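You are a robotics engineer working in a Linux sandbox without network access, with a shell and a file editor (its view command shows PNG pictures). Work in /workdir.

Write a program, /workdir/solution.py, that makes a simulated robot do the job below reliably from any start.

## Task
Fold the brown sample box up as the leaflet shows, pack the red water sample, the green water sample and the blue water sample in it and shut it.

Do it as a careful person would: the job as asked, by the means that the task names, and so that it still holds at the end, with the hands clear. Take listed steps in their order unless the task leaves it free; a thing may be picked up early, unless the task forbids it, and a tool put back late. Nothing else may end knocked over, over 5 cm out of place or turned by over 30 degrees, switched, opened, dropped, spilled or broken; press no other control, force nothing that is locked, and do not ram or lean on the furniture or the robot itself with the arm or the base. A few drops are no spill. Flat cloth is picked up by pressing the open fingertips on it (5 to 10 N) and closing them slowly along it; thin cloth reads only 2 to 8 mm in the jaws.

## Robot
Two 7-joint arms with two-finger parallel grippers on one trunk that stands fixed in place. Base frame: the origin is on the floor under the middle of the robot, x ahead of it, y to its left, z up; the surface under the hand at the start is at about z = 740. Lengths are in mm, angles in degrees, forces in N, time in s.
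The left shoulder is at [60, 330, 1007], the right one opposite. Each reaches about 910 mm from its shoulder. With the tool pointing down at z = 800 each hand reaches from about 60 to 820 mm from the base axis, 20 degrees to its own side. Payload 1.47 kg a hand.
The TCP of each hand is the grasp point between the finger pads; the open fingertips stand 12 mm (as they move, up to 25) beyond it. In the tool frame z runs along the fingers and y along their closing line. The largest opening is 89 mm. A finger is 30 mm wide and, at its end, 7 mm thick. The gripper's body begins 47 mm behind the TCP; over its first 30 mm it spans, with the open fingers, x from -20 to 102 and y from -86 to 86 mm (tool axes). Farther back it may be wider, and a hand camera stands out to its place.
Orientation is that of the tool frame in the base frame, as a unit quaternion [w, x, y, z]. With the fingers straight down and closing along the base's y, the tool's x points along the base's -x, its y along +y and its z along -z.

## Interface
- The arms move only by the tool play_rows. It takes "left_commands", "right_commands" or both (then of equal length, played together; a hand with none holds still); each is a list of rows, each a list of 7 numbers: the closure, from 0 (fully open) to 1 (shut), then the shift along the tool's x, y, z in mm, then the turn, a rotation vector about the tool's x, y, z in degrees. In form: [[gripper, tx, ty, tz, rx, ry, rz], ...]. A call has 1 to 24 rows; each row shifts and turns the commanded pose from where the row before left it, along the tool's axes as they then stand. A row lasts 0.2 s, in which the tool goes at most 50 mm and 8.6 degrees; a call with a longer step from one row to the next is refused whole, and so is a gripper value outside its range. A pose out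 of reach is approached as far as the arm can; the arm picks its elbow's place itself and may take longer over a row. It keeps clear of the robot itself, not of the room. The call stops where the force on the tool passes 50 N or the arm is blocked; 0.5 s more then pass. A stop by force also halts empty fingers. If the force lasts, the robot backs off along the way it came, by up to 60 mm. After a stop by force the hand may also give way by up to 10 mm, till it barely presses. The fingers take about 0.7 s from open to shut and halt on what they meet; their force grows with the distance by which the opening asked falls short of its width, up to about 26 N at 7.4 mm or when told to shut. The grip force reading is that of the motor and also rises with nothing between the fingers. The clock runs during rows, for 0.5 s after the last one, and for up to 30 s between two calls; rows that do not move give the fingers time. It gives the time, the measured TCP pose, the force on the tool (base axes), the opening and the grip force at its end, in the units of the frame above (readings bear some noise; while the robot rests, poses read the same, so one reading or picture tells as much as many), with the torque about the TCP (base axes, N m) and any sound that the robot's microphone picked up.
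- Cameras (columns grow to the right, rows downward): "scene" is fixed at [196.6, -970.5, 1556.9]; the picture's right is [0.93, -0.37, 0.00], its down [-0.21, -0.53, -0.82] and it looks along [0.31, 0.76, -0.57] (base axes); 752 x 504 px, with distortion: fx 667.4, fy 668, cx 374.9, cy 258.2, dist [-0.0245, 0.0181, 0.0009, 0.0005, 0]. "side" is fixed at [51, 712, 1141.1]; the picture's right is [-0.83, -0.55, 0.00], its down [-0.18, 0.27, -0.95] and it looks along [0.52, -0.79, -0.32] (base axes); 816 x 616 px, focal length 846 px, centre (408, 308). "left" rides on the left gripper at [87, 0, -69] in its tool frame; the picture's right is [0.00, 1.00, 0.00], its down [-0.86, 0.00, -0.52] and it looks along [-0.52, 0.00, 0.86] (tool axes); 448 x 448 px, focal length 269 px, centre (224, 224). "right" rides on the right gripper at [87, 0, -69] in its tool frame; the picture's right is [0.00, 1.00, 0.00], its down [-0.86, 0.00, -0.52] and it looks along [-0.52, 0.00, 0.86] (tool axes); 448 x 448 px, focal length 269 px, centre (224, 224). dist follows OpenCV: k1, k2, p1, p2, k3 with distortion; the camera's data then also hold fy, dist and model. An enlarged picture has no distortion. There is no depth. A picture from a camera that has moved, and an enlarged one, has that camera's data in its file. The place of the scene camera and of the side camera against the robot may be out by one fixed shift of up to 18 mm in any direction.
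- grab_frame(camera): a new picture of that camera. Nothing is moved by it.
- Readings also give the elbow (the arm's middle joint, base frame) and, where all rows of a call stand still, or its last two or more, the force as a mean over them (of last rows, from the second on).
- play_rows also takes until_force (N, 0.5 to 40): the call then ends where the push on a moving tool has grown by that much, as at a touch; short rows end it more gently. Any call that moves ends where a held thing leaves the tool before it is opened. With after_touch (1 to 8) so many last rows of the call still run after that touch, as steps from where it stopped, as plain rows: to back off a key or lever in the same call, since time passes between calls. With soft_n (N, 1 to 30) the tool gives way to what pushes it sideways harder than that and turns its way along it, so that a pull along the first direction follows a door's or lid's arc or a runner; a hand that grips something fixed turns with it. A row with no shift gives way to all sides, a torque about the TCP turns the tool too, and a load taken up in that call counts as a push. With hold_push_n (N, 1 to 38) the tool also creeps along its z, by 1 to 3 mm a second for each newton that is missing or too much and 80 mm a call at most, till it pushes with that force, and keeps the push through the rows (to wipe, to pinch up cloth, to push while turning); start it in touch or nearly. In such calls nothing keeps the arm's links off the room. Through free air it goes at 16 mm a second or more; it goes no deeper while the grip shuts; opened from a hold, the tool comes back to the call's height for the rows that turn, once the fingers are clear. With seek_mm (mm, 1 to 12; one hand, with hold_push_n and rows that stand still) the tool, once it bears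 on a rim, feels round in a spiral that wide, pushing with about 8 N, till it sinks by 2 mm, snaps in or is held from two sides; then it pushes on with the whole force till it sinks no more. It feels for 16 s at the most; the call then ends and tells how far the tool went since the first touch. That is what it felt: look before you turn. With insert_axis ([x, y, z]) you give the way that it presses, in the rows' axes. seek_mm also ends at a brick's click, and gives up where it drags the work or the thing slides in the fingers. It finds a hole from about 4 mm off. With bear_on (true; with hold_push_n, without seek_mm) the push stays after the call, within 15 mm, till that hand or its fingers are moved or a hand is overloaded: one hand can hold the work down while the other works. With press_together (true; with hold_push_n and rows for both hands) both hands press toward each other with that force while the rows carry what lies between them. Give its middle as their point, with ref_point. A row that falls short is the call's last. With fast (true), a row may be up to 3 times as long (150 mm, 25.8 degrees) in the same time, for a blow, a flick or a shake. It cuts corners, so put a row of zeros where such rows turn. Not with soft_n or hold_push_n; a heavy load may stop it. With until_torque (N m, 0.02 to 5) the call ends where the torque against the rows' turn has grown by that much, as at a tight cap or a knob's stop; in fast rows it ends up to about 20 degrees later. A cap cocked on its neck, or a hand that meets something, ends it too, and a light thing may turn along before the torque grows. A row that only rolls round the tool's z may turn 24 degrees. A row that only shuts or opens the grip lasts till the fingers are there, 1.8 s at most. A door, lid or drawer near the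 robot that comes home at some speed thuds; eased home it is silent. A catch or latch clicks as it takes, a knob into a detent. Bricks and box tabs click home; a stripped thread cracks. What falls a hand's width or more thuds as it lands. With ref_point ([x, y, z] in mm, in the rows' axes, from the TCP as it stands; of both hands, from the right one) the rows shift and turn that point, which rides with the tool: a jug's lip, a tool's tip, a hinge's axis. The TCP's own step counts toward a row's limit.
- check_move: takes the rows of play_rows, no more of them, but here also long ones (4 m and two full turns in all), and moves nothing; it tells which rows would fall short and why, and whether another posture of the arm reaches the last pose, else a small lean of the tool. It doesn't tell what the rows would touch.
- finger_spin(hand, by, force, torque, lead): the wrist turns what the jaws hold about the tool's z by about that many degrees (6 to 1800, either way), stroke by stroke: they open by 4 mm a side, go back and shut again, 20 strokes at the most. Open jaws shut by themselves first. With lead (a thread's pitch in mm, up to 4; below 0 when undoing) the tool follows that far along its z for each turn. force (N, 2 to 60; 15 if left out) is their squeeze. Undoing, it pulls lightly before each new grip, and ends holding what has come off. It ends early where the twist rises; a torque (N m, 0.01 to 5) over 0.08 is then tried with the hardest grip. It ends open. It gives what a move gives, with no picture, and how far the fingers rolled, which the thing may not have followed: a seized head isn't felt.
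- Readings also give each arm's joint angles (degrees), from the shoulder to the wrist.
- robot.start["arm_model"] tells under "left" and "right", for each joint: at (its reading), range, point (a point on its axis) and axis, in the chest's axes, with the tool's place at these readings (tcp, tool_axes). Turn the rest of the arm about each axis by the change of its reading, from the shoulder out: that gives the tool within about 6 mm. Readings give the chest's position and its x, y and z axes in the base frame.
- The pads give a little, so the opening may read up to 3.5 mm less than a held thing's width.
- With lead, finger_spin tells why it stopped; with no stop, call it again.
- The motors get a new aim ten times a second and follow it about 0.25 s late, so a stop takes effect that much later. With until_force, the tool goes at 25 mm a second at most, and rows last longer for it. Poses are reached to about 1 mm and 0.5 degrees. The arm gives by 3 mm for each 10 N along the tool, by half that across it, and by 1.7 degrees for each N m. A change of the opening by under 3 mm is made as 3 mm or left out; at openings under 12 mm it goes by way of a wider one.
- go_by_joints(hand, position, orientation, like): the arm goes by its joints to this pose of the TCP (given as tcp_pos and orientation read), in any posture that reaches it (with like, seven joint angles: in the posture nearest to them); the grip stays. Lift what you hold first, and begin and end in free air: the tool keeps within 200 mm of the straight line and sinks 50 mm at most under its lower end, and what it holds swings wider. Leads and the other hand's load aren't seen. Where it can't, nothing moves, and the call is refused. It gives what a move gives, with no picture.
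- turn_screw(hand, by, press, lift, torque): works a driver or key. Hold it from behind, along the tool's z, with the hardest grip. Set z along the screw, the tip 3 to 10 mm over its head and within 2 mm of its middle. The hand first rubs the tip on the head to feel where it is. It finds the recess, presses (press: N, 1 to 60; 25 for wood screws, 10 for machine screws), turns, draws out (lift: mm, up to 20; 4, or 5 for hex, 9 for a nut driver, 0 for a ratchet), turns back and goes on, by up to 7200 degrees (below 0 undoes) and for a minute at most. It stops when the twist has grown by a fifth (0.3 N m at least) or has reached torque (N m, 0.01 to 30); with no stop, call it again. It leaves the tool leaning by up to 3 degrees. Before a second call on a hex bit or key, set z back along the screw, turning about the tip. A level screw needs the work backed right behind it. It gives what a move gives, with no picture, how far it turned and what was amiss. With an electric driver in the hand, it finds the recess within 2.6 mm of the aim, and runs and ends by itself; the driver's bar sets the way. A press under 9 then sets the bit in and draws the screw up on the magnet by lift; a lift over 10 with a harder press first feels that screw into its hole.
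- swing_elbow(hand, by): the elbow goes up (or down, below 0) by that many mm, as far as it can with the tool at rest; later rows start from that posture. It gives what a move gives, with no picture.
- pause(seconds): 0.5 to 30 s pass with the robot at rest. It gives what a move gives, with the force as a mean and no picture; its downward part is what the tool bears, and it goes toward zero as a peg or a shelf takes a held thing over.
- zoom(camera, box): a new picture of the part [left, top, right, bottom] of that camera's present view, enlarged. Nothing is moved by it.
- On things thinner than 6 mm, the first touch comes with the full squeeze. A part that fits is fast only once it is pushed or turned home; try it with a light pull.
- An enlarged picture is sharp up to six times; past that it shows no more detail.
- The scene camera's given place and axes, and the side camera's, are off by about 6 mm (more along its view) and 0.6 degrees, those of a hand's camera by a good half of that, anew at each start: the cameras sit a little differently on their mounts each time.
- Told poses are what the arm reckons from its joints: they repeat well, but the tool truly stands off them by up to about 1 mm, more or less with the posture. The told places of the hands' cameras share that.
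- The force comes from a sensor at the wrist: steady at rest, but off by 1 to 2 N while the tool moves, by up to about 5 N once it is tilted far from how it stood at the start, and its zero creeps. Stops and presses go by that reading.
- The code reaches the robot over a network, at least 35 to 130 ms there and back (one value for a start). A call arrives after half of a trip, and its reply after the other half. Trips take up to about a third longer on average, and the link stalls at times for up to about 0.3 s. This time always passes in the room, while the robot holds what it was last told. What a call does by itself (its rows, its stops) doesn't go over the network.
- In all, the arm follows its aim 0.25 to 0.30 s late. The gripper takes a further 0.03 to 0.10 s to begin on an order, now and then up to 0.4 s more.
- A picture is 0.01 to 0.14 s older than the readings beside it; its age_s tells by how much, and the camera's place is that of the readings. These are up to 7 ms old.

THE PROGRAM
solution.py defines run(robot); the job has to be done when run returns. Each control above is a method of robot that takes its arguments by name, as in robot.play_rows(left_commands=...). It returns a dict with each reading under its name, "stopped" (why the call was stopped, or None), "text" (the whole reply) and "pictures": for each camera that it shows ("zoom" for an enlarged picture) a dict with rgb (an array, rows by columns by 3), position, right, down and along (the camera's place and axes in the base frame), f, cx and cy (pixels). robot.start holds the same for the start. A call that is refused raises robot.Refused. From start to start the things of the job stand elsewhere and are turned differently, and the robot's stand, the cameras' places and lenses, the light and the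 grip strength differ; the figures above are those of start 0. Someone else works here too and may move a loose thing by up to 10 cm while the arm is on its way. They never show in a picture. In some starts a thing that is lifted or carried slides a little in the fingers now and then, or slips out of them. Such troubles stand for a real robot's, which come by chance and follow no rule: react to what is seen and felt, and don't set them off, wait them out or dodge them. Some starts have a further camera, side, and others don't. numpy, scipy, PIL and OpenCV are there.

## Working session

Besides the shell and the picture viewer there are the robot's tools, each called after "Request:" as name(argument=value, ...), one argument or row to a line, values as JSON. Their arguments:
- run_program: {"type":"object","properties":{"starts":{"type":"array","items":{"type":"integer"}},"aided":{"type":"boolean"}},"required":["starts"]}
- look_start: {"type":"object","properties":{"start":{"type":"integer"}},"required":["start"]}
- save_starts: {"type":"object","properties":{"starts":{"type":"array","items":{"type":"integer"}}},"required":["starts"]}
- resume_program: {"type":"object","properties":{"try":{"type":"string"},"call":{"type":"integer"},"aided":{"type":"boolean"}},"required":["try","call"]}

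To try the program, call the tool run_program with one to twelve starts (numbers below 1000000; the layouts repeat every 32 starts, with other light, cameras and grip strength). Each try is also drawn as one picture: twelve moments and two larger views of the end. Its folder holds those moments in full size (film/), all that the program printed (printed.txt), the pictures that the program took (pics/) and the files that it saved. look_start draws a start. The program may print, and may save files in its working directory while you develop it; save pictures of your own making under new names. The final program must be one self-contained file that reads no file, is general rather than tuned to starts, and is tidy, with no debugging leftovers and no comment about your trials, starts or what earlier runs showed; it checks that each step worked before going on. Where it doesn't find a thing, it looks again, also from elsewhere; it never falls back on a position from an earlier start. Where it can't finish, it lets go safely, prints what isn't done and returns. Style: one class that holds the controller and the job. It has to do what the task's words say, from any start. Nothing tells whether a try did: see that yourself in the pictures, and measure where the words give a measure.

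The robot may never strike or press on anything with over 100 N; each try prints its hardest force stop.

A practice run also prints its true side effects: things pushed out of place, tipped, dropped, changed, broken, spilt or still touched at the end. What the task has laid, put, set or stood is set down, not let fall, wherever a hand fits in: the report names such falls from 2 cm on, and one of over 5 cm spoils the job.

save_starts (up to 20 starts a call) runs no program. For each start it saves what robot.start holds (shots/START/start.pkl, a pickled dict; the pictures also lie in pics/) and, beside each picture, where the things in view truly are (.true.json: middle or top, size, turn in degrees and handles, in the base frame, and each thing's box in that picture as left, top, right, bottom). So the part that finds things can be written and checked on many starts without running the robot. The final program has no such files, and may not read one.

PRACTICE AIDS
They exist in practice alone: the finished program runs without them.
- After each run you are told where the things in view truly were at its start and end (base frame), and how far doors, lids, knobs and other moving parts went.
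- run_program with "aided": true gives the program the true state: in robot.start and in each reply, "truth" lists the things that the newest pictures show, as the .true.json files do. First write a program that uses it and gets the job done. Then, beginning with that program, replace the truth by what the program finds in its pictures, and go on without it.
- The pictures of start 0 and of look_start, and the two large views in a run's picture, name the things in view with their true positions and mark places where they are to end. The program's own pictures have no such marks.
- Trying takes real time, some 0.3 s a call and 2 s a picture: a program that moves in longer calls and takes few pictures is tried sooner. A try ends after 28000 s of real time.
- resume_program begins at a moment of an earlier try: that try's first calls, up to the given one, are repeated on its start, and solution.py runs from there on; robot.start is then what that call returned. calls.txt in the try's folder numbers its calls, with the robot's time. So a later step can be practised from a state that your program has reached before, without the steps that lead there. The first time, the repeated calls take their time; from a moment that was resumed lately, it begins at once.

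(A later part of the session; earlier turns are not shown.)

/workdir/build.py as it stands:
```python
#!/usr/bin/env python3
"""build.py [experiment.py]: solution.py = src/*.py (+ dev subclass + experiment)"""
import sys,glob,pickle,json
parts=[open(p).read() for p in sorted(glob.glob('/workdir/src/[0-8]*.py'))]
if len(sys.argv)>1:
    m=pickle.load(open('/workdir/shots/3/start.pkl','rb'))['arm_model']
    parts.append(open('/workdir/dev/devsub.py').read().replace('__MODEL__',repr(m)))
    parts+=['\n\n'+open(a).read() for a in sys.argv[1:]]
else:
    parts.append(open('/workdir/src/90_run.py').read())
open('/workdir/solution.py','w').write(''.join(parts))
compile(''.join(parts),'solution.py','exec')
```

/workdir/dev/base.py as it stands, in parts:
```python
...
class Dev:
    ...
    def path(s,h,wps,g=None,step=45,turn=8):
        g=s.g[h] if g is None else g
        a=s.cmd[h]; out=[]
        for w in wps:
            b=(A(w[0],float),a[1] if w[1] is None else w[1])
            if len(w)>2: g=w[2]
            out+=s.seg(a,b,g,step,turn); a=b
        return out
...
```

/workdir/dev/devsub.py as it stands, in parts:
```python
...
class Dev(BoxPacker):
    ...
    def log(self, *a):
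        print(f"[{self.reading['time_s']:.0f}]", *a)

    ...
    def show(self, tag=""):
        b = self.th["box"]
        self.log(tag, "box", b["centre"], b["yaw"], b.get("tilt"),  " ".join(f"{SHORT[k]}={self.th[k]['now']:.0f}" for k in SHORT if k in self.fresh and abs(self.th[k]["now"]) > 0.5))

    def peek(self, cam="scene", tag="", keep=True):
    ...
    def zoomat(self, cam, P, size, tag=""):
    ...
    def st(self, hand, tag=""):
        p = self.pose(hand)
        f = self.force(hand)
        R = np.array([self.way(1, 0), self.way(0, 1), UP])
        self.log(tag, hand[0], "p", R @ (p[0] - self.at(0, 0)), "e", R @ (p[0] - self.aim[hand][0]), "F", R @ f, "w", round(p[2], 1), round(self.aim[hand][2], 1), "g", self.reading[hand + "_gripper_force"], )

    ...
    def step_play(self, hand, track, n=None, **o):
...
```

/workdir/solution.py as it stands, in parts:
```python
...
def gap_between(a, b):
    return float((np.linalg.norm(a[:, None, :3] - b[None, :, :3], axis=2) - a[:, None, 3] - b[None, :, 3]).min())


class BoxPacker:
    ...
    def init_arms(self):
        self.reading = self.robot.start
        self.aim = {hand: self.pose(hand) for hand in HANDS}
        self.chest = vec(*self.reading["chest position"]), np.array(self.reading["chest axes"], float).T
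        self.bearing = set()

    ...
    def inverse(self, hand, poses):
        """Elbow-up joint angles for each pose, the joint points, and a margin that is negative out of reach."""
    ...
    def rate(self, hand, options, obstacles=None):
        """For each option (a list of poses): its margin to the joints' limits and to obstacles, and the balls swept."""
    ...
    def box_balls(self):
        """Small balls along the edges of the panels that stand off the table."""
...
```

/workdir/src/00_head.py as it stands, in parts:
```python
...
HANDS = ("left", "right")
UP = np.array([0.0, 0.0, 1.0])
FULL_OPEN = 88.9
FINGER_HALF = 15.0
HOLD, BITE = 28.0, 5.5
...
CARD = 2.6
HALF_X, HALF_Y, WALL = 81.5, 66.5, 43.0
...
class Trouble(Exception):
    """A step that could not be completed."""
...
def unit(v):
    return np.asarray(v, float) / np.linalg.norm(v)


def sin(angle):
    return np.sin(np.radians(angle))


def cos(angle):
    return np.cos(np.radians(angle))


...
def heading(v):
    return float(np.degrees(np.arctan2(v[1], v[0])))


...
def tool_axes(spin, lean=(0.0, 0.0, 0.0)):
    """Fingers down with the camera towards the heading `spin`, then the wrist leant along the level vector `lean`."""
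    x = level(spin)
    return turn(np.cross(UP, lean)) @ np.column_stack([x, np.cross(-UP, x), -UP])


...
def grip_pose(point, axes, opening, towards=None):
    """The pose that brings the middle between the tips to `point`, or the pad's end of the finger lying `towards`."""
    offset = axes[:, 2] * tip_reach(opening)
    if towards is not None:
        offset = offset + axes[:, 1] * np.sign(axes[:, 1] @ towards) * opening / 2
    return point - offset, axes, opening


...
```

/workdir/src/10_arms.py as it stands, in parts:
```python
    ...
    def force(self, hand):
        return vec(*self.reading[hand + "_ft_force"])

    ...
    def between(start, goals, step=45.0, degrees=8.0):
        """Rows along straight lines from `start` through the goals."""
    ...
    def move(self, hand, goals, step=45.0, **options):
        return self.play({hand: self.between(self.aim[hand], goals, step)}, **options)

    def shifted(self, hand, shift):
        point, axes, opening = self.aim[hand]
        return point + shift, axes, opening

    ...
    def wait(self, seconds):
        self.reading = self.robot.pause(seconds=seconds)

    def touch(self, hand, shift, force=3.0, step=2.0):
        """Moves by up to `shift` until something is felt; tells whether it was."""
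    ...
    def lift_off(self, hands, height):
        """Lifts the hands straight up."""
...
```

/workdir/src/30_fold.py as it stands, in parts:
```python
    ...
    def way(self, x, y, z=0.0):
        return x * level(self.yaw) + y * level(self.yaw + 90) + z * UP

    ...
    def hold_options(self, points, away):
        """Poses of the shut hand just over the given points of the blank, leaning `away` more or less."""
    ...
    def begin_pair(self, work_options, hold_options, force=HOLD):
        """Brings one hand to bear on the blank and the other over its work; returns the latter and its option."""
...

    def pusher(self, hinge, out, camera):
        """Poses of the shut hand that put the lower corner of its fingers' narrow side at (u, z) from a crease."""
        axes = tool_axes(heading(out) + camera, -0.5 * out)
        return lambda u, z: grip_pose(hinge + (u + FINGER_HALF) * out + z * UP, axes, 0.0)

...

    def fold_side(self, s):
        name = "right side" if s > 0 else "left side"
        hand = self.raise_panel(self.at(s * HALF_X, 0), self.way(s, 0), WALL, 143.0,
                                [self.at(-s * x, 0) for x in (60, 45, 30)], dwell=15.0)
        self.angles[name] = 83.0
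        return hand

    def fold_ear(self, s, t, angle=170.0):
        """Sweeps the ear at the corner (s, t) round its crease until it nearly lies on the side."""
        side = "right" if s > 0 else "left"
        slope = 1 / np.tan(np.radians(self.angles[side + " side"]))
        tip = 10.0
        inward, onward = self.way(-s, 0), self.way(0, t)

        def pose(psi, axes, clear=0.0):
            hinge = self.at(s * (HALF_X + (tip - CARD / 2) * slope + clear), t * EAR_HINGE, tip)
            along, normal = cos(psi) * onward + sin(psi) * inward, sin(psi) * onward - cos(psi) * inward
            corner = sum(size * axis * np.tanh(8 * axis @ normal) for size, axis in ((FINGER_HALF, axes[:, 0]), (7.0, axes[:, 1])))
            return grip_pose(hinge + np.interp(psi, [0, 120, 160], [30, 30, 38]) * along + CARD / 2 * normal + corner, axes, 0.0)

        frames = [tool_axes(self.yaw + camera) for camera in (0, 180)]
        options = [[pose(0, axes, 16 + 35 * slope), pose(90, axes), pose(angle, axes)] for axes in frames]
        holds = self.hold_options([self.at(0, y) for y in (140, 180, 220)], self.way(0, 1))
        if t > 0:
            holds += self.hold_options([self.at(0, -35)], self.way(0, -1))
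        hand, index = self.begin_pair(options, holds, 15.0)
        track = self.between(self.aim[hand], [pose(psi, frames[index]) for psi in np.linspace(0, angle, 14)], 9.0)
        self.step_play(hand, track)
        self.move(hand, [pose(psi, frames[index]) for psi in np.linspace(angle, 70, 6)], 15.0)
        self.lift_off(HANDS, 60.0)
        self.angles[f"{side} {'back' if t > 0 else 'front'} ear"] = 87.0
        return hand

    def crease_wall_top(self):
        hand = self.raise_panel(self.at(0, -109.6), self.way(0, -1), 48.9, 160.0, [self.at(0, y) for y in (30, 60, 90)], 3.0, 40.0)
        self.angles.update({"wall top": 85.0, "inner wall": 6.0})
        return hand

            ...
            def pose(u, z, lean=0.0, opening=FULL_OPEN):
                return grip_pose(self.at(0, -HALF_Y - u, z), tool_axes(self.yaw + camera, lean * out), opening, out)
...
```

```bash
cd /workdir; cp src/30_fold.py dev/old_fold_v1.py
python3 - <<'EOF'
s=open('/workdir/src/30_fold.py').read()
a=s.index('    def pusher(self'); b=s.index('    def fold_side(self'); c=s.index('    def fold_ear(self'); d=s.index('    def crease_wall_top(self')
new1='''    # A lane is the upright plane in which a hand works: (point under the crease, way out to the edge, hand's spin).

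    @staticmethod
    def lanes(crease, out):
        return [(crease, out, heading(out) + camera) for camera in (90, 270)]

    @staticmethod
    def pad_pose(lane, u, z, lean=3.5, opening=70.0):
        """The open hand with the end of its outer pad at (u, z)."""
        crease, out, spin = lane
        return grip_pose(crease + u * out + z * UP, tool_axes(spin, lean * out), opening, out)

    @staticmethod
    def push_pose(lane, lengths, angles, inset, lean=15.0):
        """The shut hand under a row of panels at the given angles, its tip `inset` short of the free edge."""
        crease, out, spin = lane

        def along(angle):
            return cos(angle) * out + sin(angle) * UP

        slopes = np.cumsum(angles)
        edge = crease + CARD / 2 * (UP + along(slopes[-1] - 90)) + sum(n * along(a) for n, a in zip(lengths, slopes))
        face, axes = max(slopes[-1], 95.0 - lean), tool_axes(spin, lean * out)
        corner = FINGER_THICK * axes[:, 1] * np.tanh(8 * axes[:, 1] @ along(face - 90))
        return grip_pose(edge - inset * along(face) + corner, axes, 0.0)

    @staticmethod
    def stages(table, steps):
        """Values between the rows of a table, changing by at most `steps` at a time."""
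        table = np.array(table, float)
        rows = [table[0]]
        for a, b in zip(table, table[1:]):
            rows += list(np.linspace(a, b, int(np.ceil(np.max(np.abs(b - a) / steps))) + 1)[1:])
        return rows

    def catch_edge(self, hand, lane, reach, angle=40.0):
        """Lifts a flat panel by friction on its edge, so that it stays off the table; returns the corrected lane."""
        crease, out, spin = lane
        for _ in range(3):
            self.move(hand, [self.pad_pose(lane, reach + 7, 5)])
            self.touch(hand, -9 * UP, 2.0)
            floor = self.pose(hand)[0][2] - self.pad_pose(lane, 0, 0)[0][2]
            free = self.force(hand)
            for depth in (4.0, 7.0, 10.0, 13.0):
                self.move(hand, [self.pad_pose(lane, reach - depth, floor)], 3.0)
                self.st(hand, "bite")
                if (self.force(hand) - free) @ out > 4.0:
                    break
            edge = (self.pose(hand)[0] - self.pad_pose(lane, 0, 0)[0]) @ out
            lifted = [self.pad_pose(lane, edge - reach + (reach - BITE) * cos(a),
                                    floor + (reach - 0.7 * BITE) * sin(a) + 0.06 * min(a, 15)) for a in np.arange(0, angle + 1, 5.0)]
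            self.step_play(hand, lifted)
            caught = (self.force(hand) - free) @ (cos(angle) * out + sin(angle) * UP) > 3.0
            self.log("floor", floor, "crease", edge - reach, "caught", caught)
            self.move(hand, [self.pad_pose(lane, reach + 10, reach * sin(angle) + 4)], 12.0)
            if caught:
                return crease + (edge - reach) * out + (floor - 0.4) * UP * (floor > -1), out, spin
        raise Trouble("the edge of the card cannot be lifted")

    def shut_behind(self, hand, first):
        """Shuts the fingers above the card and brings them down behind the pose `first`."""
        out = unit(-first[1][:, 2] * [1, 1, 0])
        self.move(hand, [self.shifted(hand, 22 * UP)])
        self.move(hand, [(first[0] + 12 * out + 45 * UP, first[1], 0.0)], 12.0)
        self.move(hand, [(first[0] + 12 * out, first[1], 0.0)], 15.0)

    def raise_panel(self, crease, out, reach, angle, hold_points, dwell=0.0):
        """Takes a flat panel by its edge and bends it over to `angle`."""
        def stroke(lane):
            table = [(15, 7), (55, 7), (90, 0.35 * reach), (angle, 0.35 * reach)]
            return [self.push_pose(lane, [reach], [a], inset) for a, inset in self.stages(table, [8, 9])]

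        lanes = self.lanes(crease, out)
        options = [[self.pad_pose(lane, reach + 7, 5), self.pad_pose(lane, 0.7 * reach, 25), *stroke(lane)[::-7]] for lane in lanes]
        hand, index = self.begin_pair(options, self.hold_options(hold_points, -out))
        lane = self.catch_edge(hand, (crease + self.drift, *lanes[index][1:]), reach)
        track = stroke(lane)
        self.shut_behind(hand, track[0])
        self.peek(hand, "rest")
        self.step_play(hand, self.between(self.aim[hand], track[:1], 5.0) + track[1:])
        if dwell:
            self.wait(dwell)
        self.move(hand, track[:5:-2], 15.0)
        self.lift_off(HANDS, 75.0)
        return hand

'''
new2='''    def roll_front(self):
        """Raises the front wall and bends its upper part in over the ears."""
        out, lengths = self.way(0, -1), (43.1, 6.9, 42.0)

        def stroke(lane):
            table = [(0, 17, 2, 8, 15), (8, 28, 8, 8, 15), (45, 28, 8, 12, 15), (93, 28, 8, 12, 15), (93, 97, 12, 10, 15),
                     (90, 97, 38, 8, 10)]
            return [self.push_pose(lane, lengths, row[:3], *row[3:]) for row in self.stages(table, [6, 9, 9, 9, 7])]

        def pinch(lane, table):
            return [self.pad_pose(lane, *row) for row in self.stages(table, [5, 4, 4, 5])]

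        lanes = self.lanes(self.at(0, -HALF_Y), out)
        options = [[self.pad_pose(lane, 99, 5), *stroke(lane)[::-7], self.pad_pose(lane, 2, 38, 38, FULL_OPEN),
                    self.pad_pose(lane, 2, 8, 0, 25)] for lane in lanes]
        hand, index = self.begin_pair(options, self.hold_options([self.at(0, y) for y in (15, 25, 35)], -out))
        lane = self.catch_edge(hand, (self.at(0, -109.6), *lanes[index][1:]), 48.9, 50.0)
        lane = (lane[0] - 43.1 * out, *lane[1:])
        track = stroke(lane)
        self.shut_behind(hand, track[0])
        self.peek(hand, "rest")
        self.chunk = 6
        self.step_play(hand, self.between(self.aim[hand], track[:1], 5.0) + track[1:])
        self.wait(8.0)
        self.move(hand, track[:8:-2], 15.0)
        self.move(hand, [self.shifted(hand, 25 * out + 45 * UP)])
        self.log("lane", lane, hand)
        return hand
'''
open('/workdir/src/30_fold.py','w').write(s[:a]+new1+s[b:d]+new2)
h=open('/workdir/src/00_head.py').read().replace("FINGER_HALF = 15.0","FINGER_HALF, FINGER_THICK = 15.0, 7.0")
open('/workdir/src/00_head.py','w').write(h)
EOF
cat > exp/e1.py <<'EOF'
def run(robot):
    d = Dev(robot)
    d.show()
    for s in (1, -1):
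        d.peek(d.fold_side(s), "free", keep=False)
    for t in (-1, 1):
        for s in (1, -1):
            d.peek(d.fold_ear(s, t), "free", keep=False)
    d.peeking = True
    d.peek(d.roll_front(), "free", keep=False)
    d.zoomat("scene", d.at(0, 0, 20), 400)
EOF
python3 build.py exp/e1.py
```

```text
(no output)
```

Request:
run_program(
  starts=[3],
  aided=true,
)

```text
start 3: the program ran to its end; ended at 193 s after 109 calls; force stops 3, the hardest at 71 N; side effects: sample box is still touched; picture: runs/025_start3/film.png
truly, at the start (base frame, mm): brown sample box middle [411.0, -29.0, 741.0], turned -90.0 degrees; red water sample middle [525.0, -215.0, 754.0], turned 37.0 degrees; brown sample box inside top [412.0, -29.0, 743.0], turned -90.0 degrees; green water sample middle [722.0, -172.0, 754.0], turned 161.0 degrees; blue water sample middle [650.0, 210.0, 754.0], turned 4.0 degrees; brown sample box right side middle [411.0, -132.0, 741.0], turned to 0.0 degrees (shut 90.0, open 0.0); brown sample box right back ear middle [498.0, -132.0, 741.0], turned to 0.0 degrees (shut 90.0, open 0.0); brown sample box right front ear middle [320.0, -132.0, 741.0], turned to -0.0 degrees (shut 90.0, open 0.0); brown sample box left side middle [411.0, 74.0, 741.0], turned to 0.0 degrees (shut 90.0, open 0.0); brown sample box left front ear middle [320.0, 74.0, 741.0], turned to -0.0 degrees (shut 90.0, open 0.0); brown sample box right lid wing middle [585.0, -122.0, 741.0], turned to 0.0 degrees (shut 90.0, open 0.0); brown sample box left back ear middle [498.0, 74.0, 741.0], turned to 0.0 degrees (shut 90.0, open 0.0); brown sample box front wall middle [322.0, -29.0, 741.0], turned to -0.0 degrees (shut 90.0, open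 0.0); brown sample box back wall middle [499.0, -29.0, 741.0], turned to -0.0 degrees (shut 90.0, open 0.0); brown sample box wall top middle [298.0, -29.0, 741.0], turned to -0.0 degrees (shut 90.0, open 0.0); brown sample box inner wall middle [273.0, -29.0, 741.0], turned to -0.0 degrees (shut 90.0, open 0.0)
truly, at the end (base frame, mm): brown sample box middle [424.0, -9.0, 741.0], turned -92.0 degrees; red water sample middle [525.0, -215.0, 754.0], turned 37.0 degrees; brown sample box inside top [426.0, -9.0, 743.0], turned -92.0 degrees; green water sample middle [722.0, -172.0, 754.0], turned 161.0 degrees; blue water sample middle [650.0, 210.0, 754.0], turned 4.0 degrees; brown sample box back wall middle [512.0, -11.0, 741.0], turned to 0.2 degrees (shut 90.0, open 0.0); brown sample box left back ear middle [490.0, 52.0, 768.0], turned to 88.6 degrees (shut 90.0, open 0.0); brown sample box left side middle [426.0, 78.0, 762.0], turned to 75.8 degrees (shut 90.0, open 0.0); brown sample box right side middle [421.0, -109.0, 752.0], turned to 30.5 degrees (shut 90.0, open 0.0); brown sample box right back ear middle [509.0, -111.0, 752.0], turned to -1.4 degrees (shut 90.0, open 0.0); brown sample box front wall middle [336.0, -7.0, 742.0], turned to 0.8 degrees (shut 90.0, open 0.0); brown sample box inner wall middle [287.0, -5.0, 748.0], turned to 0.5 degrees (shut 90.0, open 0.0); brown sample box wall top middle [311.0, -6.0, 743.0], turned to 10.9 degrees (shut 90.0, open 0.0); brown sample box lid middle [595.0, -14.0, 742.0], turned to -0.2 degrees (shut 90.0, open 0.0); brown sample box left front ear middle [336.0, 81.0, 762.0], turned to -1.0 degrees (shut 90.0, open 0.0); brown sample box right front ear middle [331.0, -107.0, 752.0], turned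 to -0.8 degrees (shut 90.0, open 0.0)
truly, parts that move: brown sample box right side turns from 90 (shut) to 0 (open) degrees: 0 at the start, 0 to 62 on the way, 30.5 at the end; brown sample box right back ear turns from 90 (shut) to 0 (open) degrees: 0 at the start, -1.5 to 0 on the way, -1.4 at the end; brown sample box right front ear turns from 90 (shut) to 0 (open) degrees: -0 at the start, -1.5 to -0 on the way, -0.8 at the end; brown sample box left side turns from 90 (shut) to 0 (open) degrees: 0 at the start, 0 to 135.8 on the way, 75.8 at the end; brown sample box left front ear turns from 90 (shut) to 0 (open) degrees: -0 at the start, -3 to 0.1 on the way, -1 at the end; brown sample box right lid wing turns from 90 (shut) to 0 (open) degrees: 0 at the start, 0 to 0.1 on the way, 0.1 at the end; brown sample box left back ear turns from 90 (shut) to 0 (open) degrees: 0 at the start, -2.9 to 167.8 on the way, 88.6 at the end; brown sample box front wall turns from 90 (shut) to 0 (open) degrees: -0 at the start, -0 to 2.4 on the way, 0.8 at the end
at 71 N (the readings are from after the 
[107] drift [-109.8   -7.3   -0. ]
[116] row99 l p [-66.8 -13.1  30.5] e [-7.1 19.2 -3.8] F [-0.   0.1  0.5] w 0.0 0.0 g 22.3
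[119] free box [418.0, -10.0, 742.0] -92.0 0 Ls=81 Rs=31 Lf=-1 Rf=-2 Lb=-1
[119] pair 28 right 0 left 45
[124] drift [ 0.4 -1.9 -0. ]
[130] row99 r p [59.7 32.1 35.7] e [-0.  -0.2  1.4] F [-0.   0.2 -0.3] w 0.0 0.0 g 0.1
[133] free box [419.0, -12.0, 741.0] -92.0 0 Ls=81 Rs=30 Lf=-1 Rf=-1 Rb=-2
[133] pair 27 left 0 right 19
[139] drift [ 1.7 -0.2 -0. ]
[146] row99 l p [-60.3  32.1  34.3] e [-0.6 -0.2  0. ] F [ 0.3 -0.3  0.7] w 0.0 0.0 g 22.4
[150] free box [419.0, -12.0, 742.0] -92.0 0 Ls=76 Rs=30 Lf=-1 Lb=89 Rb=-2
[150] pair 12 left 0 right 32
[156] drift [ 0.7  1.3 -0. ]
[161] bite l p [   0.  -121.9   19.3] e [ 0.  -1.2  0. ] F [ 0.2 -5.   0.7] w 70.7 70.0 g 2.1
[164] row99 l p [  -1.  -104.3   54.2] e [-1.  -3.4 -0.5] F [-2.  -8.2  3.2] w 72.1 70.0 g 4.1
[164]  box [424.0, -9.0, 741.0] -92.0 0 Ls=76 Rs=30 Lf=-1 Rf=-1 Lb=89 Rb=-2 A=2 B=31 C=14
[164] floor -1.2687384342035557 crease -2.838085550123502 caught True
[169] rest box [424.0, -9.0, 741.0] -92.0 0 Ls=76 Rs=30 Lf=-1 Rf=-1 Lb=89 Rb=-2 A=1 B=9 C=-1
[171] row6 l p [  -0.3 -150.5   59.6] e [-0.3  0.2 -0.3] F [ 0.  -0.9  0.2] w 0.0 0.0 g 22.5
[171]  box [424.0, -9.0, 741.0] -92.0 0 Ls=76 Rs=30 Lf=-1 Rf=-1 Lb=89 Rb=-1 A=1 B=11
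[173] row12 l p [  -0.2 -114.9   89.5] e [-0.2  0.3  0.1] F [-0.1 -1.1  0.4] w 0.0 0.0 g 22.9
[173]  box [424.0, -9.0, 741.0] -92.0 0 Ls=76 Rs=30 Lf=-1 Rf=-1 Lb=89 Rb=-1 A=1 B=11
[175] row18 l p [ -0.2 -68.6  99. ] e [-0.2  0.1 -0.3] F [ 0.4 -1.   0.3] w 0.0 0.0 g 22.7
[175]  box [424.0, -9.0, 741.0] -92.0 0 Ls=76 Rs=30 Lf=-1 Rf=-1 Lb=89 Rb=-1 A=1 B=11
[177] row24 l p [  0.1 -30.7  79.5] e [ 0.1  0.5 -0.3] F [ 0.2 -0.8  0.5] w 0.0 0.0 g 22.9
[177]  box [424.0, -9.0, 741.0] -92.0 0 Ls=76 Rs=30 Lf=-1 Rf=-1 Lb=89 Rb=-1 A=1 B=11
[179] row30 l p [ -0.3 -27.1  49. ] e [-0.3 -0.3 -0.4] F [ 0.1 -0.8  0.3] w 0.0 0.0 g 23.1
[179]  box [424.0, -9.0, 741.0] -92.0 0 Ls=76 Rs=30 Lf=-1 Rf=-1 Lb=89 Rb=-1 A=1 B=11
[180] row36 l p [  0.3 -29.1  45.9] e [0.3 0.1 0.4] F [ 0.2 -0.3  0.5] w 0.0 0.0 g 23.0
[180]  box [424.0, -9.0, 741.0] -92.0 0 Ls=76 Rs=30 Lf=-1 Rf=-1 Lb=89 Rb=-1 A=1 B=11
[193] lane (array([356.1,  -8.5, 740. ]), array([-1.,  0.,  0.]), 268.0) left
[193] free box [424.0, -9.0, 741.0] -92.0 0 Ls=76 Rs=30 Lf=-1 Rf=-1 Lb=89 Rb=-1 A=1 B=11
[193]  box [424.0, -9.0, 741.0] -92.0 0 Ls=76 Rs=30 Lf=-1 Rf=-1 Lb=89 Rb=-1 A=1 B=11
```

```bash
cd /workdir; head -42 runs/025_start3/printed.txt | cut -c1-220
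```

```text
[0]  box [411.0, -29.0, 741.0] -90.0 0 
[0] pair 25 right 0 left 11
[6] drift [ 0.5 -0.9 -0. ]
[11] bite r p [89.5  0.  20.6] e [ 2.8  0.  -0.3] F [3.8 0.2 1. ] w 70.7 70.0 g 1.9
[12] bite r p [88.7  0.4 20.3] e [ 5.   0.4 -0.6] F [ 8.6 -0.1  2.9] w 71.8 70.0 g 5.3
[14] row99 r p [79.8  0.  46.1] e [ 5.4  0.  -0.9] F [8.8 0.8 1.5] w 71.8 70.0 g 4.5
[14] floor 0.33126156579646704 crease -1.959775994869588 caught True
[18] rest box [412.0, -30.0, 741.0] -90.0 0 Rs=13
[22] STOP stopped in row 14 (right hand): the force on the tool passed its limit at 50 N (the readings are from after th
[22] row99 r p [98.   1.1 56.3] e [0. 0. 0.] F [ 1.1 -0.3 -0.3] w 0.0 0.0 g 0.1
[41] free box [416.0, -13.0, 741.0] -91.0 0 Rs=52
[41] pair 28 left 1 right 20
[46] drift [ 1.6  1.1 -0. ]
[51] bite l p [-88.9   0.3  20.5] e [-2.2  0.3 -0.4] F [-5.2  0.2  1.3] w 71.0 70.0 g 2.5
[53] row99 l p [-78.8   0.7  46.3] e [-4.2  0.7 -0.7] F [-8.3 -0.2  1.5] w 72.1 70.0 g 4.8
[53] floor 0.33126156579646704 crease -1.8064530520571083 caught True
[58] rest box [417.0, -12.0, 741.0] -91.0 0 Ls=13 Rs=52
[62] row99 l p [-71.9   1.7  45. ] e [-0.7  1.7  4.3] F [-3.2 -0.3  5.4] w 0.0 0.0 g 22.4
[82] free box [416.0, -13.0, 741.0] -91.0 0 Ls=81 Rs=52 Lf=-1 Lb=-1
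[82] pair 21 right 0 left 16
[89] drift [ 1.4 -1.  -0. ]
[95] row99 r p [ 60.  -32.5  34.4] e [ 0.3 -0.2  0.1] F [ 0.2  0.2 -0.2] w 0.0 0.0 g 0.1
[98] free box [418.0, -10.0, 742.0] -92.0 0 Rs=31 Rf=-2 Lb=-1
[98] pair 25 left 0 right 3
[101] STOP stopped in row 8 (right hand): the force on the tool passed its limit at 55 N (the readings are from after the
[102] STOP stopped in row 3 (left hand): the force on the tool passed its limit at 71 N (the readings are from after the 
[107] drift [-109.8   -7.3   -0. ]
[116] row99 l p [-66.8 -13.1  30.5] e [-7.1 19.2 -3.8] F [-0.   0.1  0.5] w 0.0 0.0 g 22.3
[119] free box [418.0, -10.0, 742.0] -92.0 0 Ls=81 Rs=31 Lf=-1 Rf=-2 Lb=-1
[119] pair 28 right 0 left 45
[124] drift [ 0.4 -1.9 -0. ]
[130] row99 r p [59.7 32.1 35.7] e [-0.  -0.2  1.4] F [-0.   0.2 -0.3] w 0.0 0.0 g 0.1
[133] free box [419.0, -12.0, 741.0] -92.0 0 Ls=81 Rs=30 Lf=-1 Rf=-1 Rb=-2
[133] pair 27 left 0 right 19
[139] drift [ 1.7 -0.2 -0. ]
[146] row99 l p [-60.3  32.1  34.3] e [-0.6 -0.2  0. ] F [ 0.3 -0.3  0.7] w 0.0 0.0 g 22.4
[150] free box [419.0, -12.0, 742.0] -92.0 0 Ls=76 Rs=30 Lf=-1 Lb=89 Rb=-2
[150] pair 12 left 0 right 32
[156] drift [ 0.7  1.3 -0. ]
[161] bite l p [   0.  -121.9   19.3] e [ 0.  -1.2  0. ] F [ 0.2 -5.   0.7] w 70.7 70.0 g 2.1
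[164] row99 l p [  -1.  -104.3   54.2] e [-1.  -3.4 -0.5] F [-2.  -8.2  3.2] w 72.1 70.0 g 4.1
[164]  box [424.0, -9.0, 741.0] -92.0 0 Ls=76 Rs=30 Lf=-1 Rf=-1 Lb=89 Rb=-2 A=2 B=31 C=14
```

View /workdir/runs/025_start3/film.png

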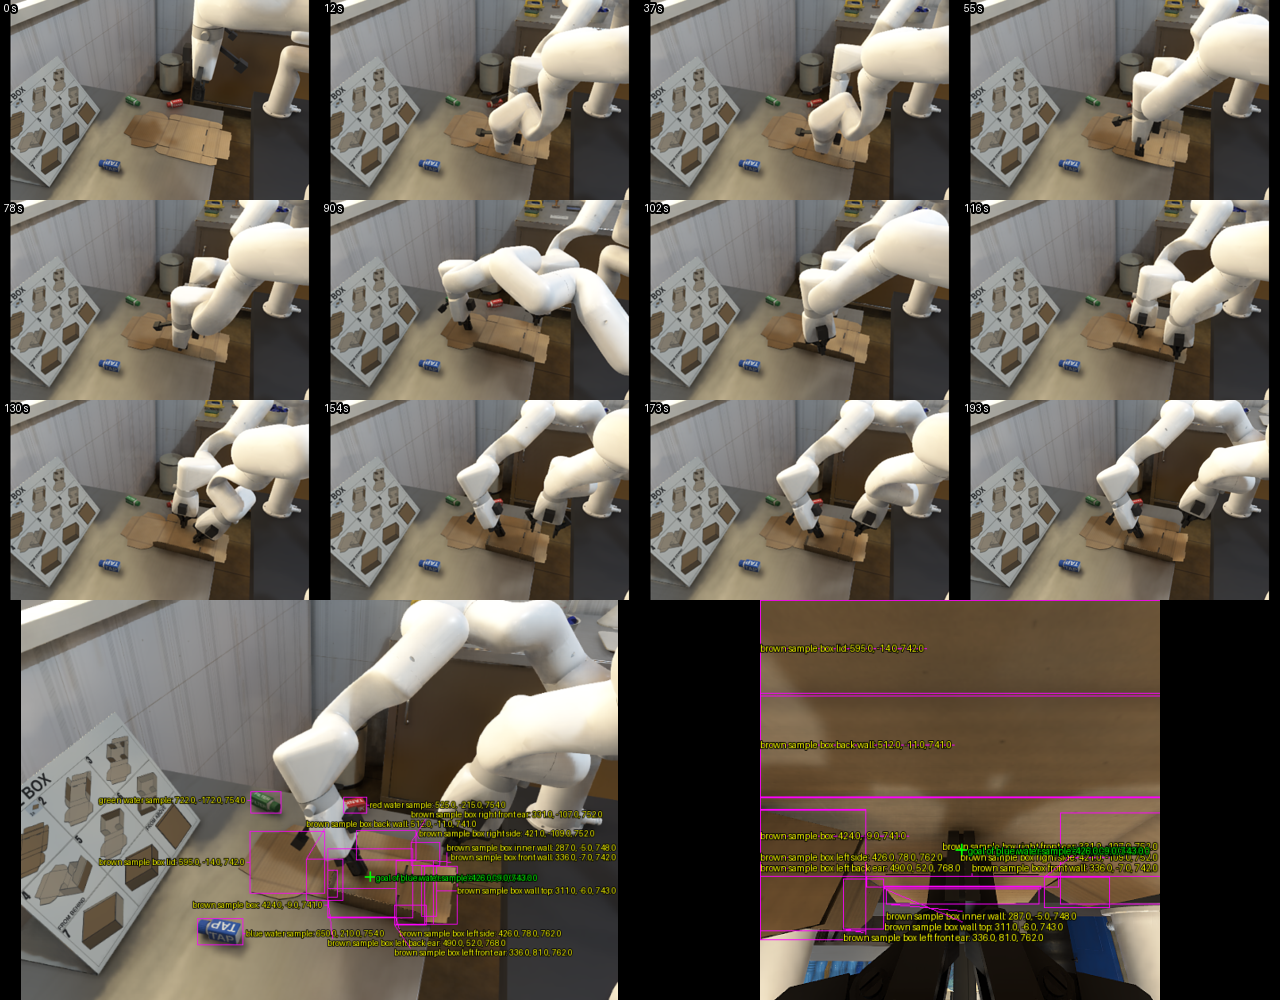

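```bash
cd /workdir
python3 - <<'EOF'
s=open('/workdir/src/30_fold.py').read()
a=s.index('    @staticmethod\n    def push_pose'); b=s.index('    @staticmethod\n    def stages')
s=s[:a]+'''    @staticmethod
    def push_pose(lane, lengths, angles, lean, opening, inset=10.0):
        """The outer pad behind a row of panels at the given angles, its tip `inset` short of the free edge."""
        crease, out, spin = lane

        def along(angle):
            return cos(angle) * out + sin(angle) * UP

        slopes = np.cumsum(angles)
        face = max(slopes[-1], 90.0 - lean)
        edge = crease + CARD / 2 * (UP + along(slopes[-1] - 90)) + sum(n * along(a) for n, a in zip(lengths, slopes))
        normal = along(face - 90)
        clear = -min(normal @ (across * along(-lean) + up * along(90 - lean)) for across, up in ((0, 1.4), (2, 0), (7, 0)))
        snug = np.interp(slopes[-1], [40, 70], [2.0, 0.0]) * along(slopes[-1])
        return grip_pose(edge - snug - inset * along(face) + clear * normal, tool_axes(spin, lean * out), opening, out)

'''+s[b:]
a=s.index('    def shut_behind'); b=s.index('    def fold_side(')
s=s[:a]+'''    def get_behind(self, hand, lane, first):
        """Brings the pad down outside a lifted edge and slides it in to the pose `first`."""
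        point, axes, opening = first
        self.move(hand, [(point + 14 * lane[1] + 12 * UP, axes, opening), (point + 10 * lane[1], axes, opening)], 9.0)
        self.move(hand, [first], 4.0)

    def raise_panel(self, crease, out, reach, angle, hold_points, dwell=0.0):
        """Takes a flat panel by its edge and bends it over to `angle`."""
        def stroke(lane):
            table = [(np.degrees(np.arcsin(12.5 / reach)), 15, 70), (50, 18, 60), (100, 18, 30), (angle, 10 if angle < 150 else 4, 30)]
            return [self.push_pose(lane, [reach], row[:1], *row[1:]) for row in self.stages(table, [8, 6, 10])]

        lanes = self.lanes(crease, out)
        options = [[self.pad_pose(lane, reach + 7, 5), self.pad_pose(lane, 0.7 * reach, 25), *stroke(lane)[::-7]] for lane in lanes]
        hand, index = self.begin_pair(options, self.hold_options(hold_points, -out))
        lane = self.catch_edge(hand, (crease + self.drift, *lanes[index][1:]), reach)
        track = stroke(lane)
        self.get_behind(hand, lane, track[0])
        self.peek(hand, "rest")
        if self.step_play(hand, track[1:]):
            raise Trouble("the fold is blocked")
        if dwell:
            self.wait(dwell)
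        self.move(hand, track[:5:-2], 15.0)
        self.lift_off(HANDS, 75.0)
        return hand

'''+s[b:]
s=s.replace("def catch_edge(self, hand, lane, reach, angle=40.0)","def catch_edge(self, hand, lane, reach, angle=45.0)")
s=s.replace("return crease + (edge - reach) * out + (floor - 0.4) * UP * (floor > -1), out, spin","return crease + (edge - reach + 1.6) * out + (floor - 0.4) * UP * (floor > -0.7), out, spin")
s=s.replace('''            table = [(0, 17, 2, 8, 15), (8, 28, 8, 8, 15), (45, 28, 8, 12, 15), (93, 28, 8, 12, 15), (93, 97, 12, 10, 15),
                     (90, 97, 38, 8, 10)]
            return [self.push_pose(lane, lengths, row[:3], *row[3:]) for row in self.stages(table, [6, 9, 9, 9, 7])]''','''            table = [(0, 14, 1, 15, 70), (8, 28, 8, 18, 70), (60, 28, 8, 18, 40), (93, 28, 8, 18, 30), (93, 97, 12, 12, 30),
                     (92, 97, 16, 10, 0), (90, 97, 38, 8, 0)]
            return [self.push_pose(lane, lengths, row[:3], *row[3:]) for row in self.stages(table, [6, 9, 9, 6, 12])]''')
s=s.replace("48.9, 50.0)","48.9, 55.0)")
s=s.replace('''        self.shut_behind(hand, track[0])
        self.peek(hand, "rest")
        self.chunk = 6
        self.step_play(hand, self.between(self.aim[hand], track[:1], 5.0) + track[1:])''','''        self.get_behind(hand, lane, track[0])
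        self.peek(hand, "rest")
        self.chunk = 5
        self.step_play(hand, track[1:])''')
open('/workdir/src/30_fold.py','w').write(s)
EOF
python3 build.py exp/e1.py
```

```text
(no output)
```

Request:
run_program(
  starts=[3],
  aided=true,
)

```text
start 3: the program crashed; ended at 160 s after 85 calls; force stops 0; side effects: none; picture: runs/026_start3/film.png
truly, at the start (base frame, mm): brown sample box middle [411.0, -29.0, 741.0], turned -90.0 degrees; red water sample middle [525.0, -215.0, 754.0], turned 37.0 degrees; brown sample box inside top [412.0, -29.0, 743.0], turned -90.0 degrees; green water sample middle [722.0, -172.0, 754.0], turned 161.0 degrees; blue water sample middle [650.0, 210.0, 754.0], turned 4.0 degrees; brown sample box right side middle [411.0, -132.0, 741.0], turned to 0.0 degrees (shut 90.0, open 0.0); brown sample box right back ear middle [498.0, -132.0, 741.0], turned to 0.0 degrees (shut 90.0, open 0.0); brown sample box right front ear middle [320.0, -132.0, 741.0], turned to -0.0 degrees (shut 90.0, open 0.0); brown sample box left side middle [411.0, 74.0, 741.0], turned to 0.0 degrees (shut 90.0, open 0.0); brown sample box left front ear middle [320.0, 74.0, 741.0], turned to -0.0 degrees (shut 90.0, open 0.0); brown sample box right lid wing middle [585.0, -122.0, 741.0], turned to 0.0 degrees (shut 90.0, open 0.0); brown sample box left back ear middle [498.0, 74.0, 741.0], turned to 0.0 degrees (shut 90.0, open 0.0); brown sample box front wall middle [322.0, -29.0, 741.0], turned to -0.0 degrees (shut 90.0, open 0.0); brown sample box back wall middle [499.0, -29.0, 741.0], turned to -0.0 degrees (shut 90.0, open 0.0); brown sample box wall top middle [298.0, -29.0, 741.0], turned to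 -0.0 degrees (shut 90.0, open 0.0); brown sample box inner wall middle [273.0, -29.0, 741.0], turned to -0.0 degrees (shut 90.0, open 0.0)
truly, at the end (base frame, mm): brown sample box middle [422.0, -26.0, 741.0], turned -91.0 degrees; red water sample middle [525.0, -215.0, 754.0], turned 37.0 degrees; brown sample box inside top [423.0, -26.0, 743.0], turned -91.0 degrees; green water sample middle [722.0, -172.0, 754.0], turned 161.0 degrees; blue water sample middle [650.0, 210.0, 754.0], turned 4.0 degrees; brown sample box left back ear middle [487.0, 35.0, 768.0], turned to 86.5 degrees (shut 90.0, open 0.0); brown sample box right front ear middle [357.0, -85.0, 768.0], turned to 89.2 degrees (shut 90.0, open 0.0); brown sample box left front ear middle [358.0, 34.0, 768.0], turned to 87.0 degrees (shut 90.0, open 0.0); brown sample box front wall middle [333.0, -25.0, 742.0], turned to 0.0 degrees (shut 90.0, open 0.0); brown sample box left side middle [423.0, 60.0, 763.0], turned to 77.4 degrees (shut 90.0, open 0.0); brown sample box wall top middle [309.0, -25.0, 742.0], turned to -0.0 degrees (shut 90.0, open 0.0); brown sample box back wall middle [510.0, -28.0, 741.0], turned to 0.0 degrees (shut 90.0, open 0.0); brown sample box right side middle [420.0, -112.0, 763.0], turned to 77.7 degrees (shut 90.0, open 0.0); brown sample box inner wall middle [284.0, -24.0, 742.0], turned to -0.0 degrees (shut 90.0, open 0.0); brown sample box left lid wing middle [597.0, 64.0, 742.0], turned to 0.3 degrees (shut 90.0, open 0.0); brown sample box right back ear middle [485.0, -90.0, 768.0], turned to 87.8 degrees (shut 90.0, open 0.0)
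truly, parts that move: brown sample box right side turns from 90 (shut) to 0 (open) degrees: 0 at the start, 0 to 138.6 on the way, 77.7 at the end; brown sample box right back ear turns from 90 (shut) to 0 (open) degrees: 0 at the start, -8.8 to 170.2 on the way, 87.8 at the end; brown sample box right front ear turns from 90 (shut) to 0 (open) degrees: -0 at the start, -8.8 to 172 on the way, 89.2 at the end; brown sample box left side turns from 90 (shut) to 0 (open) degrees: 0 at the start, 0 to 138.3 on the way, 77.4 at the end; brown sample box left front ear turns from 90 (shut) to 0 (open) degrees: -0 at the start, -8.4 to 169.3 on the way, 87 at the end; brown sample box right lid wing turns from 90 (shut) to 0 (open) degrees: 0 at the start, 0 to 0.3 on the way, 0.3 at the end; brown sample box left back ear turns from 90 (shut) to 0 (open) degrees: 0 at the start, -8.4 to 168.3 on the way, 86.5 at the end; brown sample box front wall turns from 90 (shut) to 0 (open) degrees: -0 at the start, -0 to -0 on the way, 0 at the end
 ] w 71.8 70.0 g 4.7
[28] floor 0.6312615657965353 crease -0.8597759948695796 caught True
[32] rest box [413.0, -30.0, 741.0] -90.0 0 Rs=16
[36] row99 r p [47.7  0.3 50.7] e [2.1 0.3 2.1] F [ 5.7 -1.9  6.3] w 30.8 30.0 g 2.8
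[55] free box [412.0, -29.0, 742.0] -90.0 0 Rs=82 Rf=-1 Rb=-1
[55] pair 28 left 1 right 20
[61] drift [ 1.1  0.8 -0. ]
[66] bite l p [-89.1   0.1  20.7] e [-2.4  0.1 -0.6] F [-5.  -1.3  1.1] w 71.0 70.0 g 2.2
[68] row99 l p [-77.3   0.3  48.3] e [-4.7  0.3 -1.6] F [-8.6 -0.8  2.3] w 72.1 70.0 g 5.4
[68] floor 0.7312615657964443 crease -1.6315727645940896 caught True
[72] rest box [414.0, -29.0, 741.0] -90.0 0 Ls=15 Rs=82 Rf=-1 Rb=-1
[76] row99 l p [-46.3   0.7  50.6] e [-1.4  0.7  1.9] F [-4.9 -2.   6.9] w 30.8 30.0 g 1.9
[95] free box [414.0, -29.0, 741.0] -90.0 0 Ls=82 Rs=82 Rf=-1 Rb=-1
[95] pair 19 right 0 left 4
[102] drift [ 1.4 -1.1 -0. ]
[108] row99 r p [ 58.4 -31.9  35.6] e [-1.3  0.4  1.3] F [-2.  -1.2  0.4] w 0.0 0.0 g 23.5
[111] free box [419.0, -25.0, 741.0] -91.0 0 Rs=69 Rf=89 Rb=-1
[111] pair 27 left 0 right 3
[118] drift [ 2.6  0.5 -0. ]
[123] row99 l p [-59.4 -32.3  34.8] e [0.3 0.  0.5] F [ 0.5 -0.5  0.9] w 0.0 0.0 g 22.3
[127] free box [421.0, -26.0, 741.0] -91.0 0 Ls=77 Lf=87 Rb=-1
[127] pair 28 right 0 left 45
[133] drift [-0.2 -0.5 -0. ]
[139] row99 r p [60.2 31.7 35. ] e [ 0.5 -0.6  0.7] F [-0.6  0.5 -0.2] w 0.0 0.0 g 22.8
[143] free box [421.0, -27.0, 741.0] -91.0 0 Ls=77 Rs=78 Lf=87 Rf=89 Rb=88
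[143] pair 26 left 0 right 47
[150] drift [ 0.7  0.8 -0. ]
[156] row99 l p [-59.4  31.7  35.1] e [ 0.3 -0.6  0.8] F [0.4 0.1 0.4] w 0.0 0.0 g 22.8
[159] free box [422.0, -26.0, 741.0] -91.0 0 Ls=77 Rs=78 Lf=87 Rf=89 Lb=86 Rb=88
Traceback (most recent call last):
  File "solution.py", line 732, in run
    d.peek(d.roll_front(), "free", keep=False)
           ~~~~~~~~~~~~^^
  File "solution.py", line 614, in roll_front
    hand, index = self.begin_pair(options, self.hold_options([self.at(0, y) for y in (15, 25, 35)], -out))
                  ~~~~~~~~~~~~~~~^^^^^^^^^^^^^^^^^^^^^^^^^^^^^^^^^^^^^^^^^^^^^^^^^^^^^^^^^^^^^^^^^^^^^^^^^
  File "solution.py", line 466, in begin_pair
    raise Trouble("the hands cannot both reach this part of the box")
<run_path>.Trouble: the hands cannot both reach this part of the box
```

```bash
cd /workdir; cat $(ls -d runs/* | tail -1)/printed.txt | cut -c1-200
```

```text
[0]  box [411.0, -29.0, 741.0] -90.0 0 
[0] pair 24 right 0 left 11
[6] drift [ 0.7 -0.5 -0. ]
[10] bite r p [89.8 -0.1 20.5] e [ 3.1 -0.1 -0.7] F [4.3 0.6 0.1] w 70.7 70.0 g 2.0
[13] row99 r p [73.6  0.2 49.9] e [0.3 0.2 0.1] F [0.  0.2 0.1] w 70.0 70.0 g 0.1
[13] floor 0.6312615657965353 crease -0.8597759948695796 caught False
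[18] bite r p [90.1  0.1 20.4] e [ 3.4  0.1 -0.7] F [4.3 0.2 0.8] w 70.7 70.0 g 1.9
[21] row99 r p [73.8  0.3 49.8] e [0.2 0.3 0.1] F [-0.  -0.1 -0.1] w 70.0 70.0 g 0.1
[21] floor 0.5312615657965125 crease -0.5597759948695824 caught False
[26] bite r p [89.8  0.9 20.6] e [ 3.1  0.9 -0.6] F [6.4 1.5 0.4] w 71.0 70.0 g 4.1
[28] row99 r p [77.9  0.4 49.3] e [ 4.6  0.4 -0.5] F [8.8 0.8 2. ] w 71.8 70.0 g 4.7
[28] floor 0.6312615657965353 crease -0.8597759948695796 caught True
[32] rest box [413.0, -30.0, 741.0] -90.0 0 Rs=16
[36] row99 r p [47.7  0.3 50.7] e [2.1 0.3 2.1] F [ 5.7 -1.9  6.3] w 30.8 30.0 g 2.8
[55] free box [412.0, -29.0, 742.0] -90.0 0 Rs=82 Rf=-1 Rb=-1
[55] pair 28 left 1 right 20
[61] drift [ 1.1  0.8 -0. ]
[66] bite l p [-89.1   0.1  20.7] e [-2.4  0.1 -0.6] F [-5.  -1.3  1.1] w 71.0 70.0 g 2.2
[68] row99 l p [-77.3   0.3  48.3] e [-4.7  0.3 -1.6] F [-8.6 -0.8  2.3] w 72.1 70.0 g 5.4
[68] floor 0.7312615657964443 crease -1.6315727645940896 caught True
[72] rest box [414.0, -29.0, 741.0] -90.0 0 Ls=15 Rs=82 Rf=-1 Rb=-1
[76] row99 l p [-46.3   0.7  50.6] e [-1.4  0.7  1.9] F [-4.9 -2.   6.9] w 30.8 30.0 g 1.9
[95] free box [414.0, -29.0, 741.0] -90.0 0 Ls=82 Rs=82 Rf=-1 Rb=-1
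[95] pair 19 right 0 left 4
[102] drift [ 1.4 -1.1 -0. ]
[108] row99 r p [ 58.4 -31.9  35.6] e [-1.3  0.4  1.3] F [-2.  -1.2  0.4] w 0.0 0.0 g 23.5
[111] free box [419.0, -25.0, 741.0] -91.0 0 Rs=69 Rf=89 Rb=-1
[111] pair 27 left 0 right 3
[118] drift [ 2.6  0.5 -0. ]
[123] row99 l p [-59.4 -32.3  34.8] e [0.3 0.  0.5] F [ 0.5 -0.5  0.9] w 0.0 0.0 g 22.3
[127] free box [421.0, -26.0, 741.0] -91.0 0 Ls=77 Lf=87 Rb=-1
[127] pair 28 right 0 left 45
[133] drift [-0.2 -0.5 -0. ]
[139] row99 r p [60.2 31.7 35. ] e [ 0.5 -0.6  0.7] F [-0.6  0.5 -0.2] w 0.0 0.0 g 22.8
[143] free box [421.0, -27.0, 741.0] -91.0 0 Ls=77 Rs=78 Lf=87 Rf=89 Rb=88
[143] pair 26 left 0 right 47
[150] drift [ 0.7  0.8 -0. ]
[156] row99 l p [-59.4  31.7  35.1] e [ 0.3 -0.6  0.8] F [0.4 0.1 0.4] w 0.0 0.0 g 22.8
[159] free box [422.0, -26.0, 741.0] -91.0 0 Ls=77 Rs=78 Lf=87 Rf=89 Lb=86 Rb=88
Traceback (most recent call last):
  File "solution.py", line 732, in run
    d.peek(d.roll_front(), "free", keep=False)
           ~~~~~~~~~~~~^^
  File "solution.py", line 614, in roll_front
    hand, index = self.begin_pair(options, self.hold_options([self.at(0, y) for y in (15, 25, 35)], -out))
                  ~~~~~~~~~~~~~~~^^^^^^^^^^^^^^^^^^^^^^^^^^^^^^^^^^^^^^^^^^^^^^^^^^^^^^^^^^^^^^^^^^^^^^^^^
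  File "solution.py", line 466, in begin_pair
    raise Trouble("the hands cannot both reach this part of the box")
<run_path>.Trouble: the hands cannot both reach this part of the box
```

```bash
cd /workdir; cat > dev/offline.py <<'EOF'
import pickle,sys,types,numpy as np
sys.path.insert(0,'/workdir')
def load(path='/workdir/solution.py'):
    m=types.ModuleType('sol'); exec(compile(open(path).read(),path,'exec'),m.__dict__); return m
class Fake:
    def __init__(s,n): s.start=pickle.load(open(f'/workdir/shots/{n}/start.pkl','rb'))
def make(S,n=3,centre=(422,-26),yaw=-91):
    d=S.Dev.__new__(S.Dev); d.robot=Fake(n); d.model=d.robot.start['arm_model']; d.table=740.; d.angles={}
    d.init_arms(); d.centre=np.array(centre,float); d.yaw=yaw
    return d
EOF
cat > /tmp/t.py <<'EOF'
import sys; sys.path.insert(0,'/workdir/dev')
from offline import *
S=load(); d=make(S)
d.angles={'left side':80,'right side':80,**{f'{a} {b} ear':87 for a in('left','right') for b in('front','back')}}
def bp(work,hold,force=0):
    for h in S.HANDS:
        for i,o in enumerate(work):
            j,p,m=d.inverse(h,o); print(h,i,m.round(0)); 
        print(h,'hold',[round(m) for m,_ in d.rate(h,hold,d.box_balls())])
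    W=d.rate('left',work); H=d.rate('right',hold)
    for i in range(len(work)): print([round(S.gap_between(W[i][1],b)) for _,b in H])
    raise SystemExit
d.begin_pair=bp
d.roll_front()
EOF
python3 /tmp/t.py; tail -5 runs/026_start3/calls.txt | cut -c1-150
```

```text
left 0 [40. 51. 51. 47. 42. 38. 44. 52.]
left 1 [22. 26. 21. 12.  6. -4. 28. 37.]
left hold [64, 43, 37, 64, 75, 54, 27, 77, 75, 58, 22, 74, 66, 43, 37, 66, 77, 54, 26, 79, 74, 58, 22, 72, 67, 44, 36, 67, 80, 54, 26, 81, 63, 58, 22, 66]
right 0 [24. 28. 22. 13.  7. -4. 31. 39.]
right 1 [32. 43. 43. 39. 34. 30. 36. 44.]
right hold [56, 56, 35, 45, 67, 68, 24, 56, 81, 80, 19, 61, 57, 57, 34, 46, 69, 70, 24, 57, 80, 78, 19, 61, 59, 59, 33, 47, 71, 73, 23, 57, 63, 77, 19, 61]
[-52, -51, -51, -51, -45, -40, -41, -40, -19, -24, -43, -24, -49, -49, -49, -49, -38, -40, -40, -40, -12, -15, -36, -15, -45, -45, -45, -45, -35, -31, -48, -31, -7, -7, -41, -7]
[-52, -51, -51, -51, -45, -40, -41, -40, -19, -24, -43, -24, -49, -49, -49, -49, -38, -40, -40, -40, -12, -15, -36, -15, -45, -45, -45, -45, -35, -31, -48, -31, -7, -7, -41, -7]
81 151.4 s play_rows
82 156.0 s play_rows
83 158.2 s play_rows
84 159.4 s play_rows
85 159.5 s grab_frame
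```

```bash
cd /workdir; python3 - <<'EOF'
s=open('/workdir/src/30_fold.py').read()
s=s.replace('''(93, 28, 8, 18, 30), (93, 97, 12, 12, 30),
                     (92, 97, 16, 10, 0), (90, 97, 38, 8, 0)]''','''(93, 28, 8, 22, 30), (93, 97, 12, 22, 30),
                     (92, 97, 16, 20, 0), (90, 97, 38, 18, 0)]''')
s=s.replace("for y in (15, 25, 35)","for y in (35, 50)")
open('/workdir/src/30_fold.py','w').write(s)
EOF
cat > exp/e1.py <<'EOF'
def run(robot):
    d = Dev(robot)
    d.angles.update({'left side':80,'right side':80,**{f'{a} {b} ear':87 for a in('left','right') for b in('front','back')}})
    d.show()
    d.peeking = True
    hand = d.roll_front()
    d.peek(hand, "free", keep=False)
    d.zoomat("scene", d.at(0, 0, 20), 400)
EOF
python3 build.py exp/e1.py; python3 /tmp/t.py | tail -2
```

```text
[-48, -45, -45, -45, -25, -17, -48, -17, 1, 4, -31, 4, -37, -37, -37, -37, -20, -3, -42, -3, 15, 18, -29, 18]
[-48, -45, -45, -45, -25, -17, -48, -17, 1, 4, -31, 4, -37, -37, -37, -37, -20, -3, -42, -3, 15, 18, -29, 18]
```

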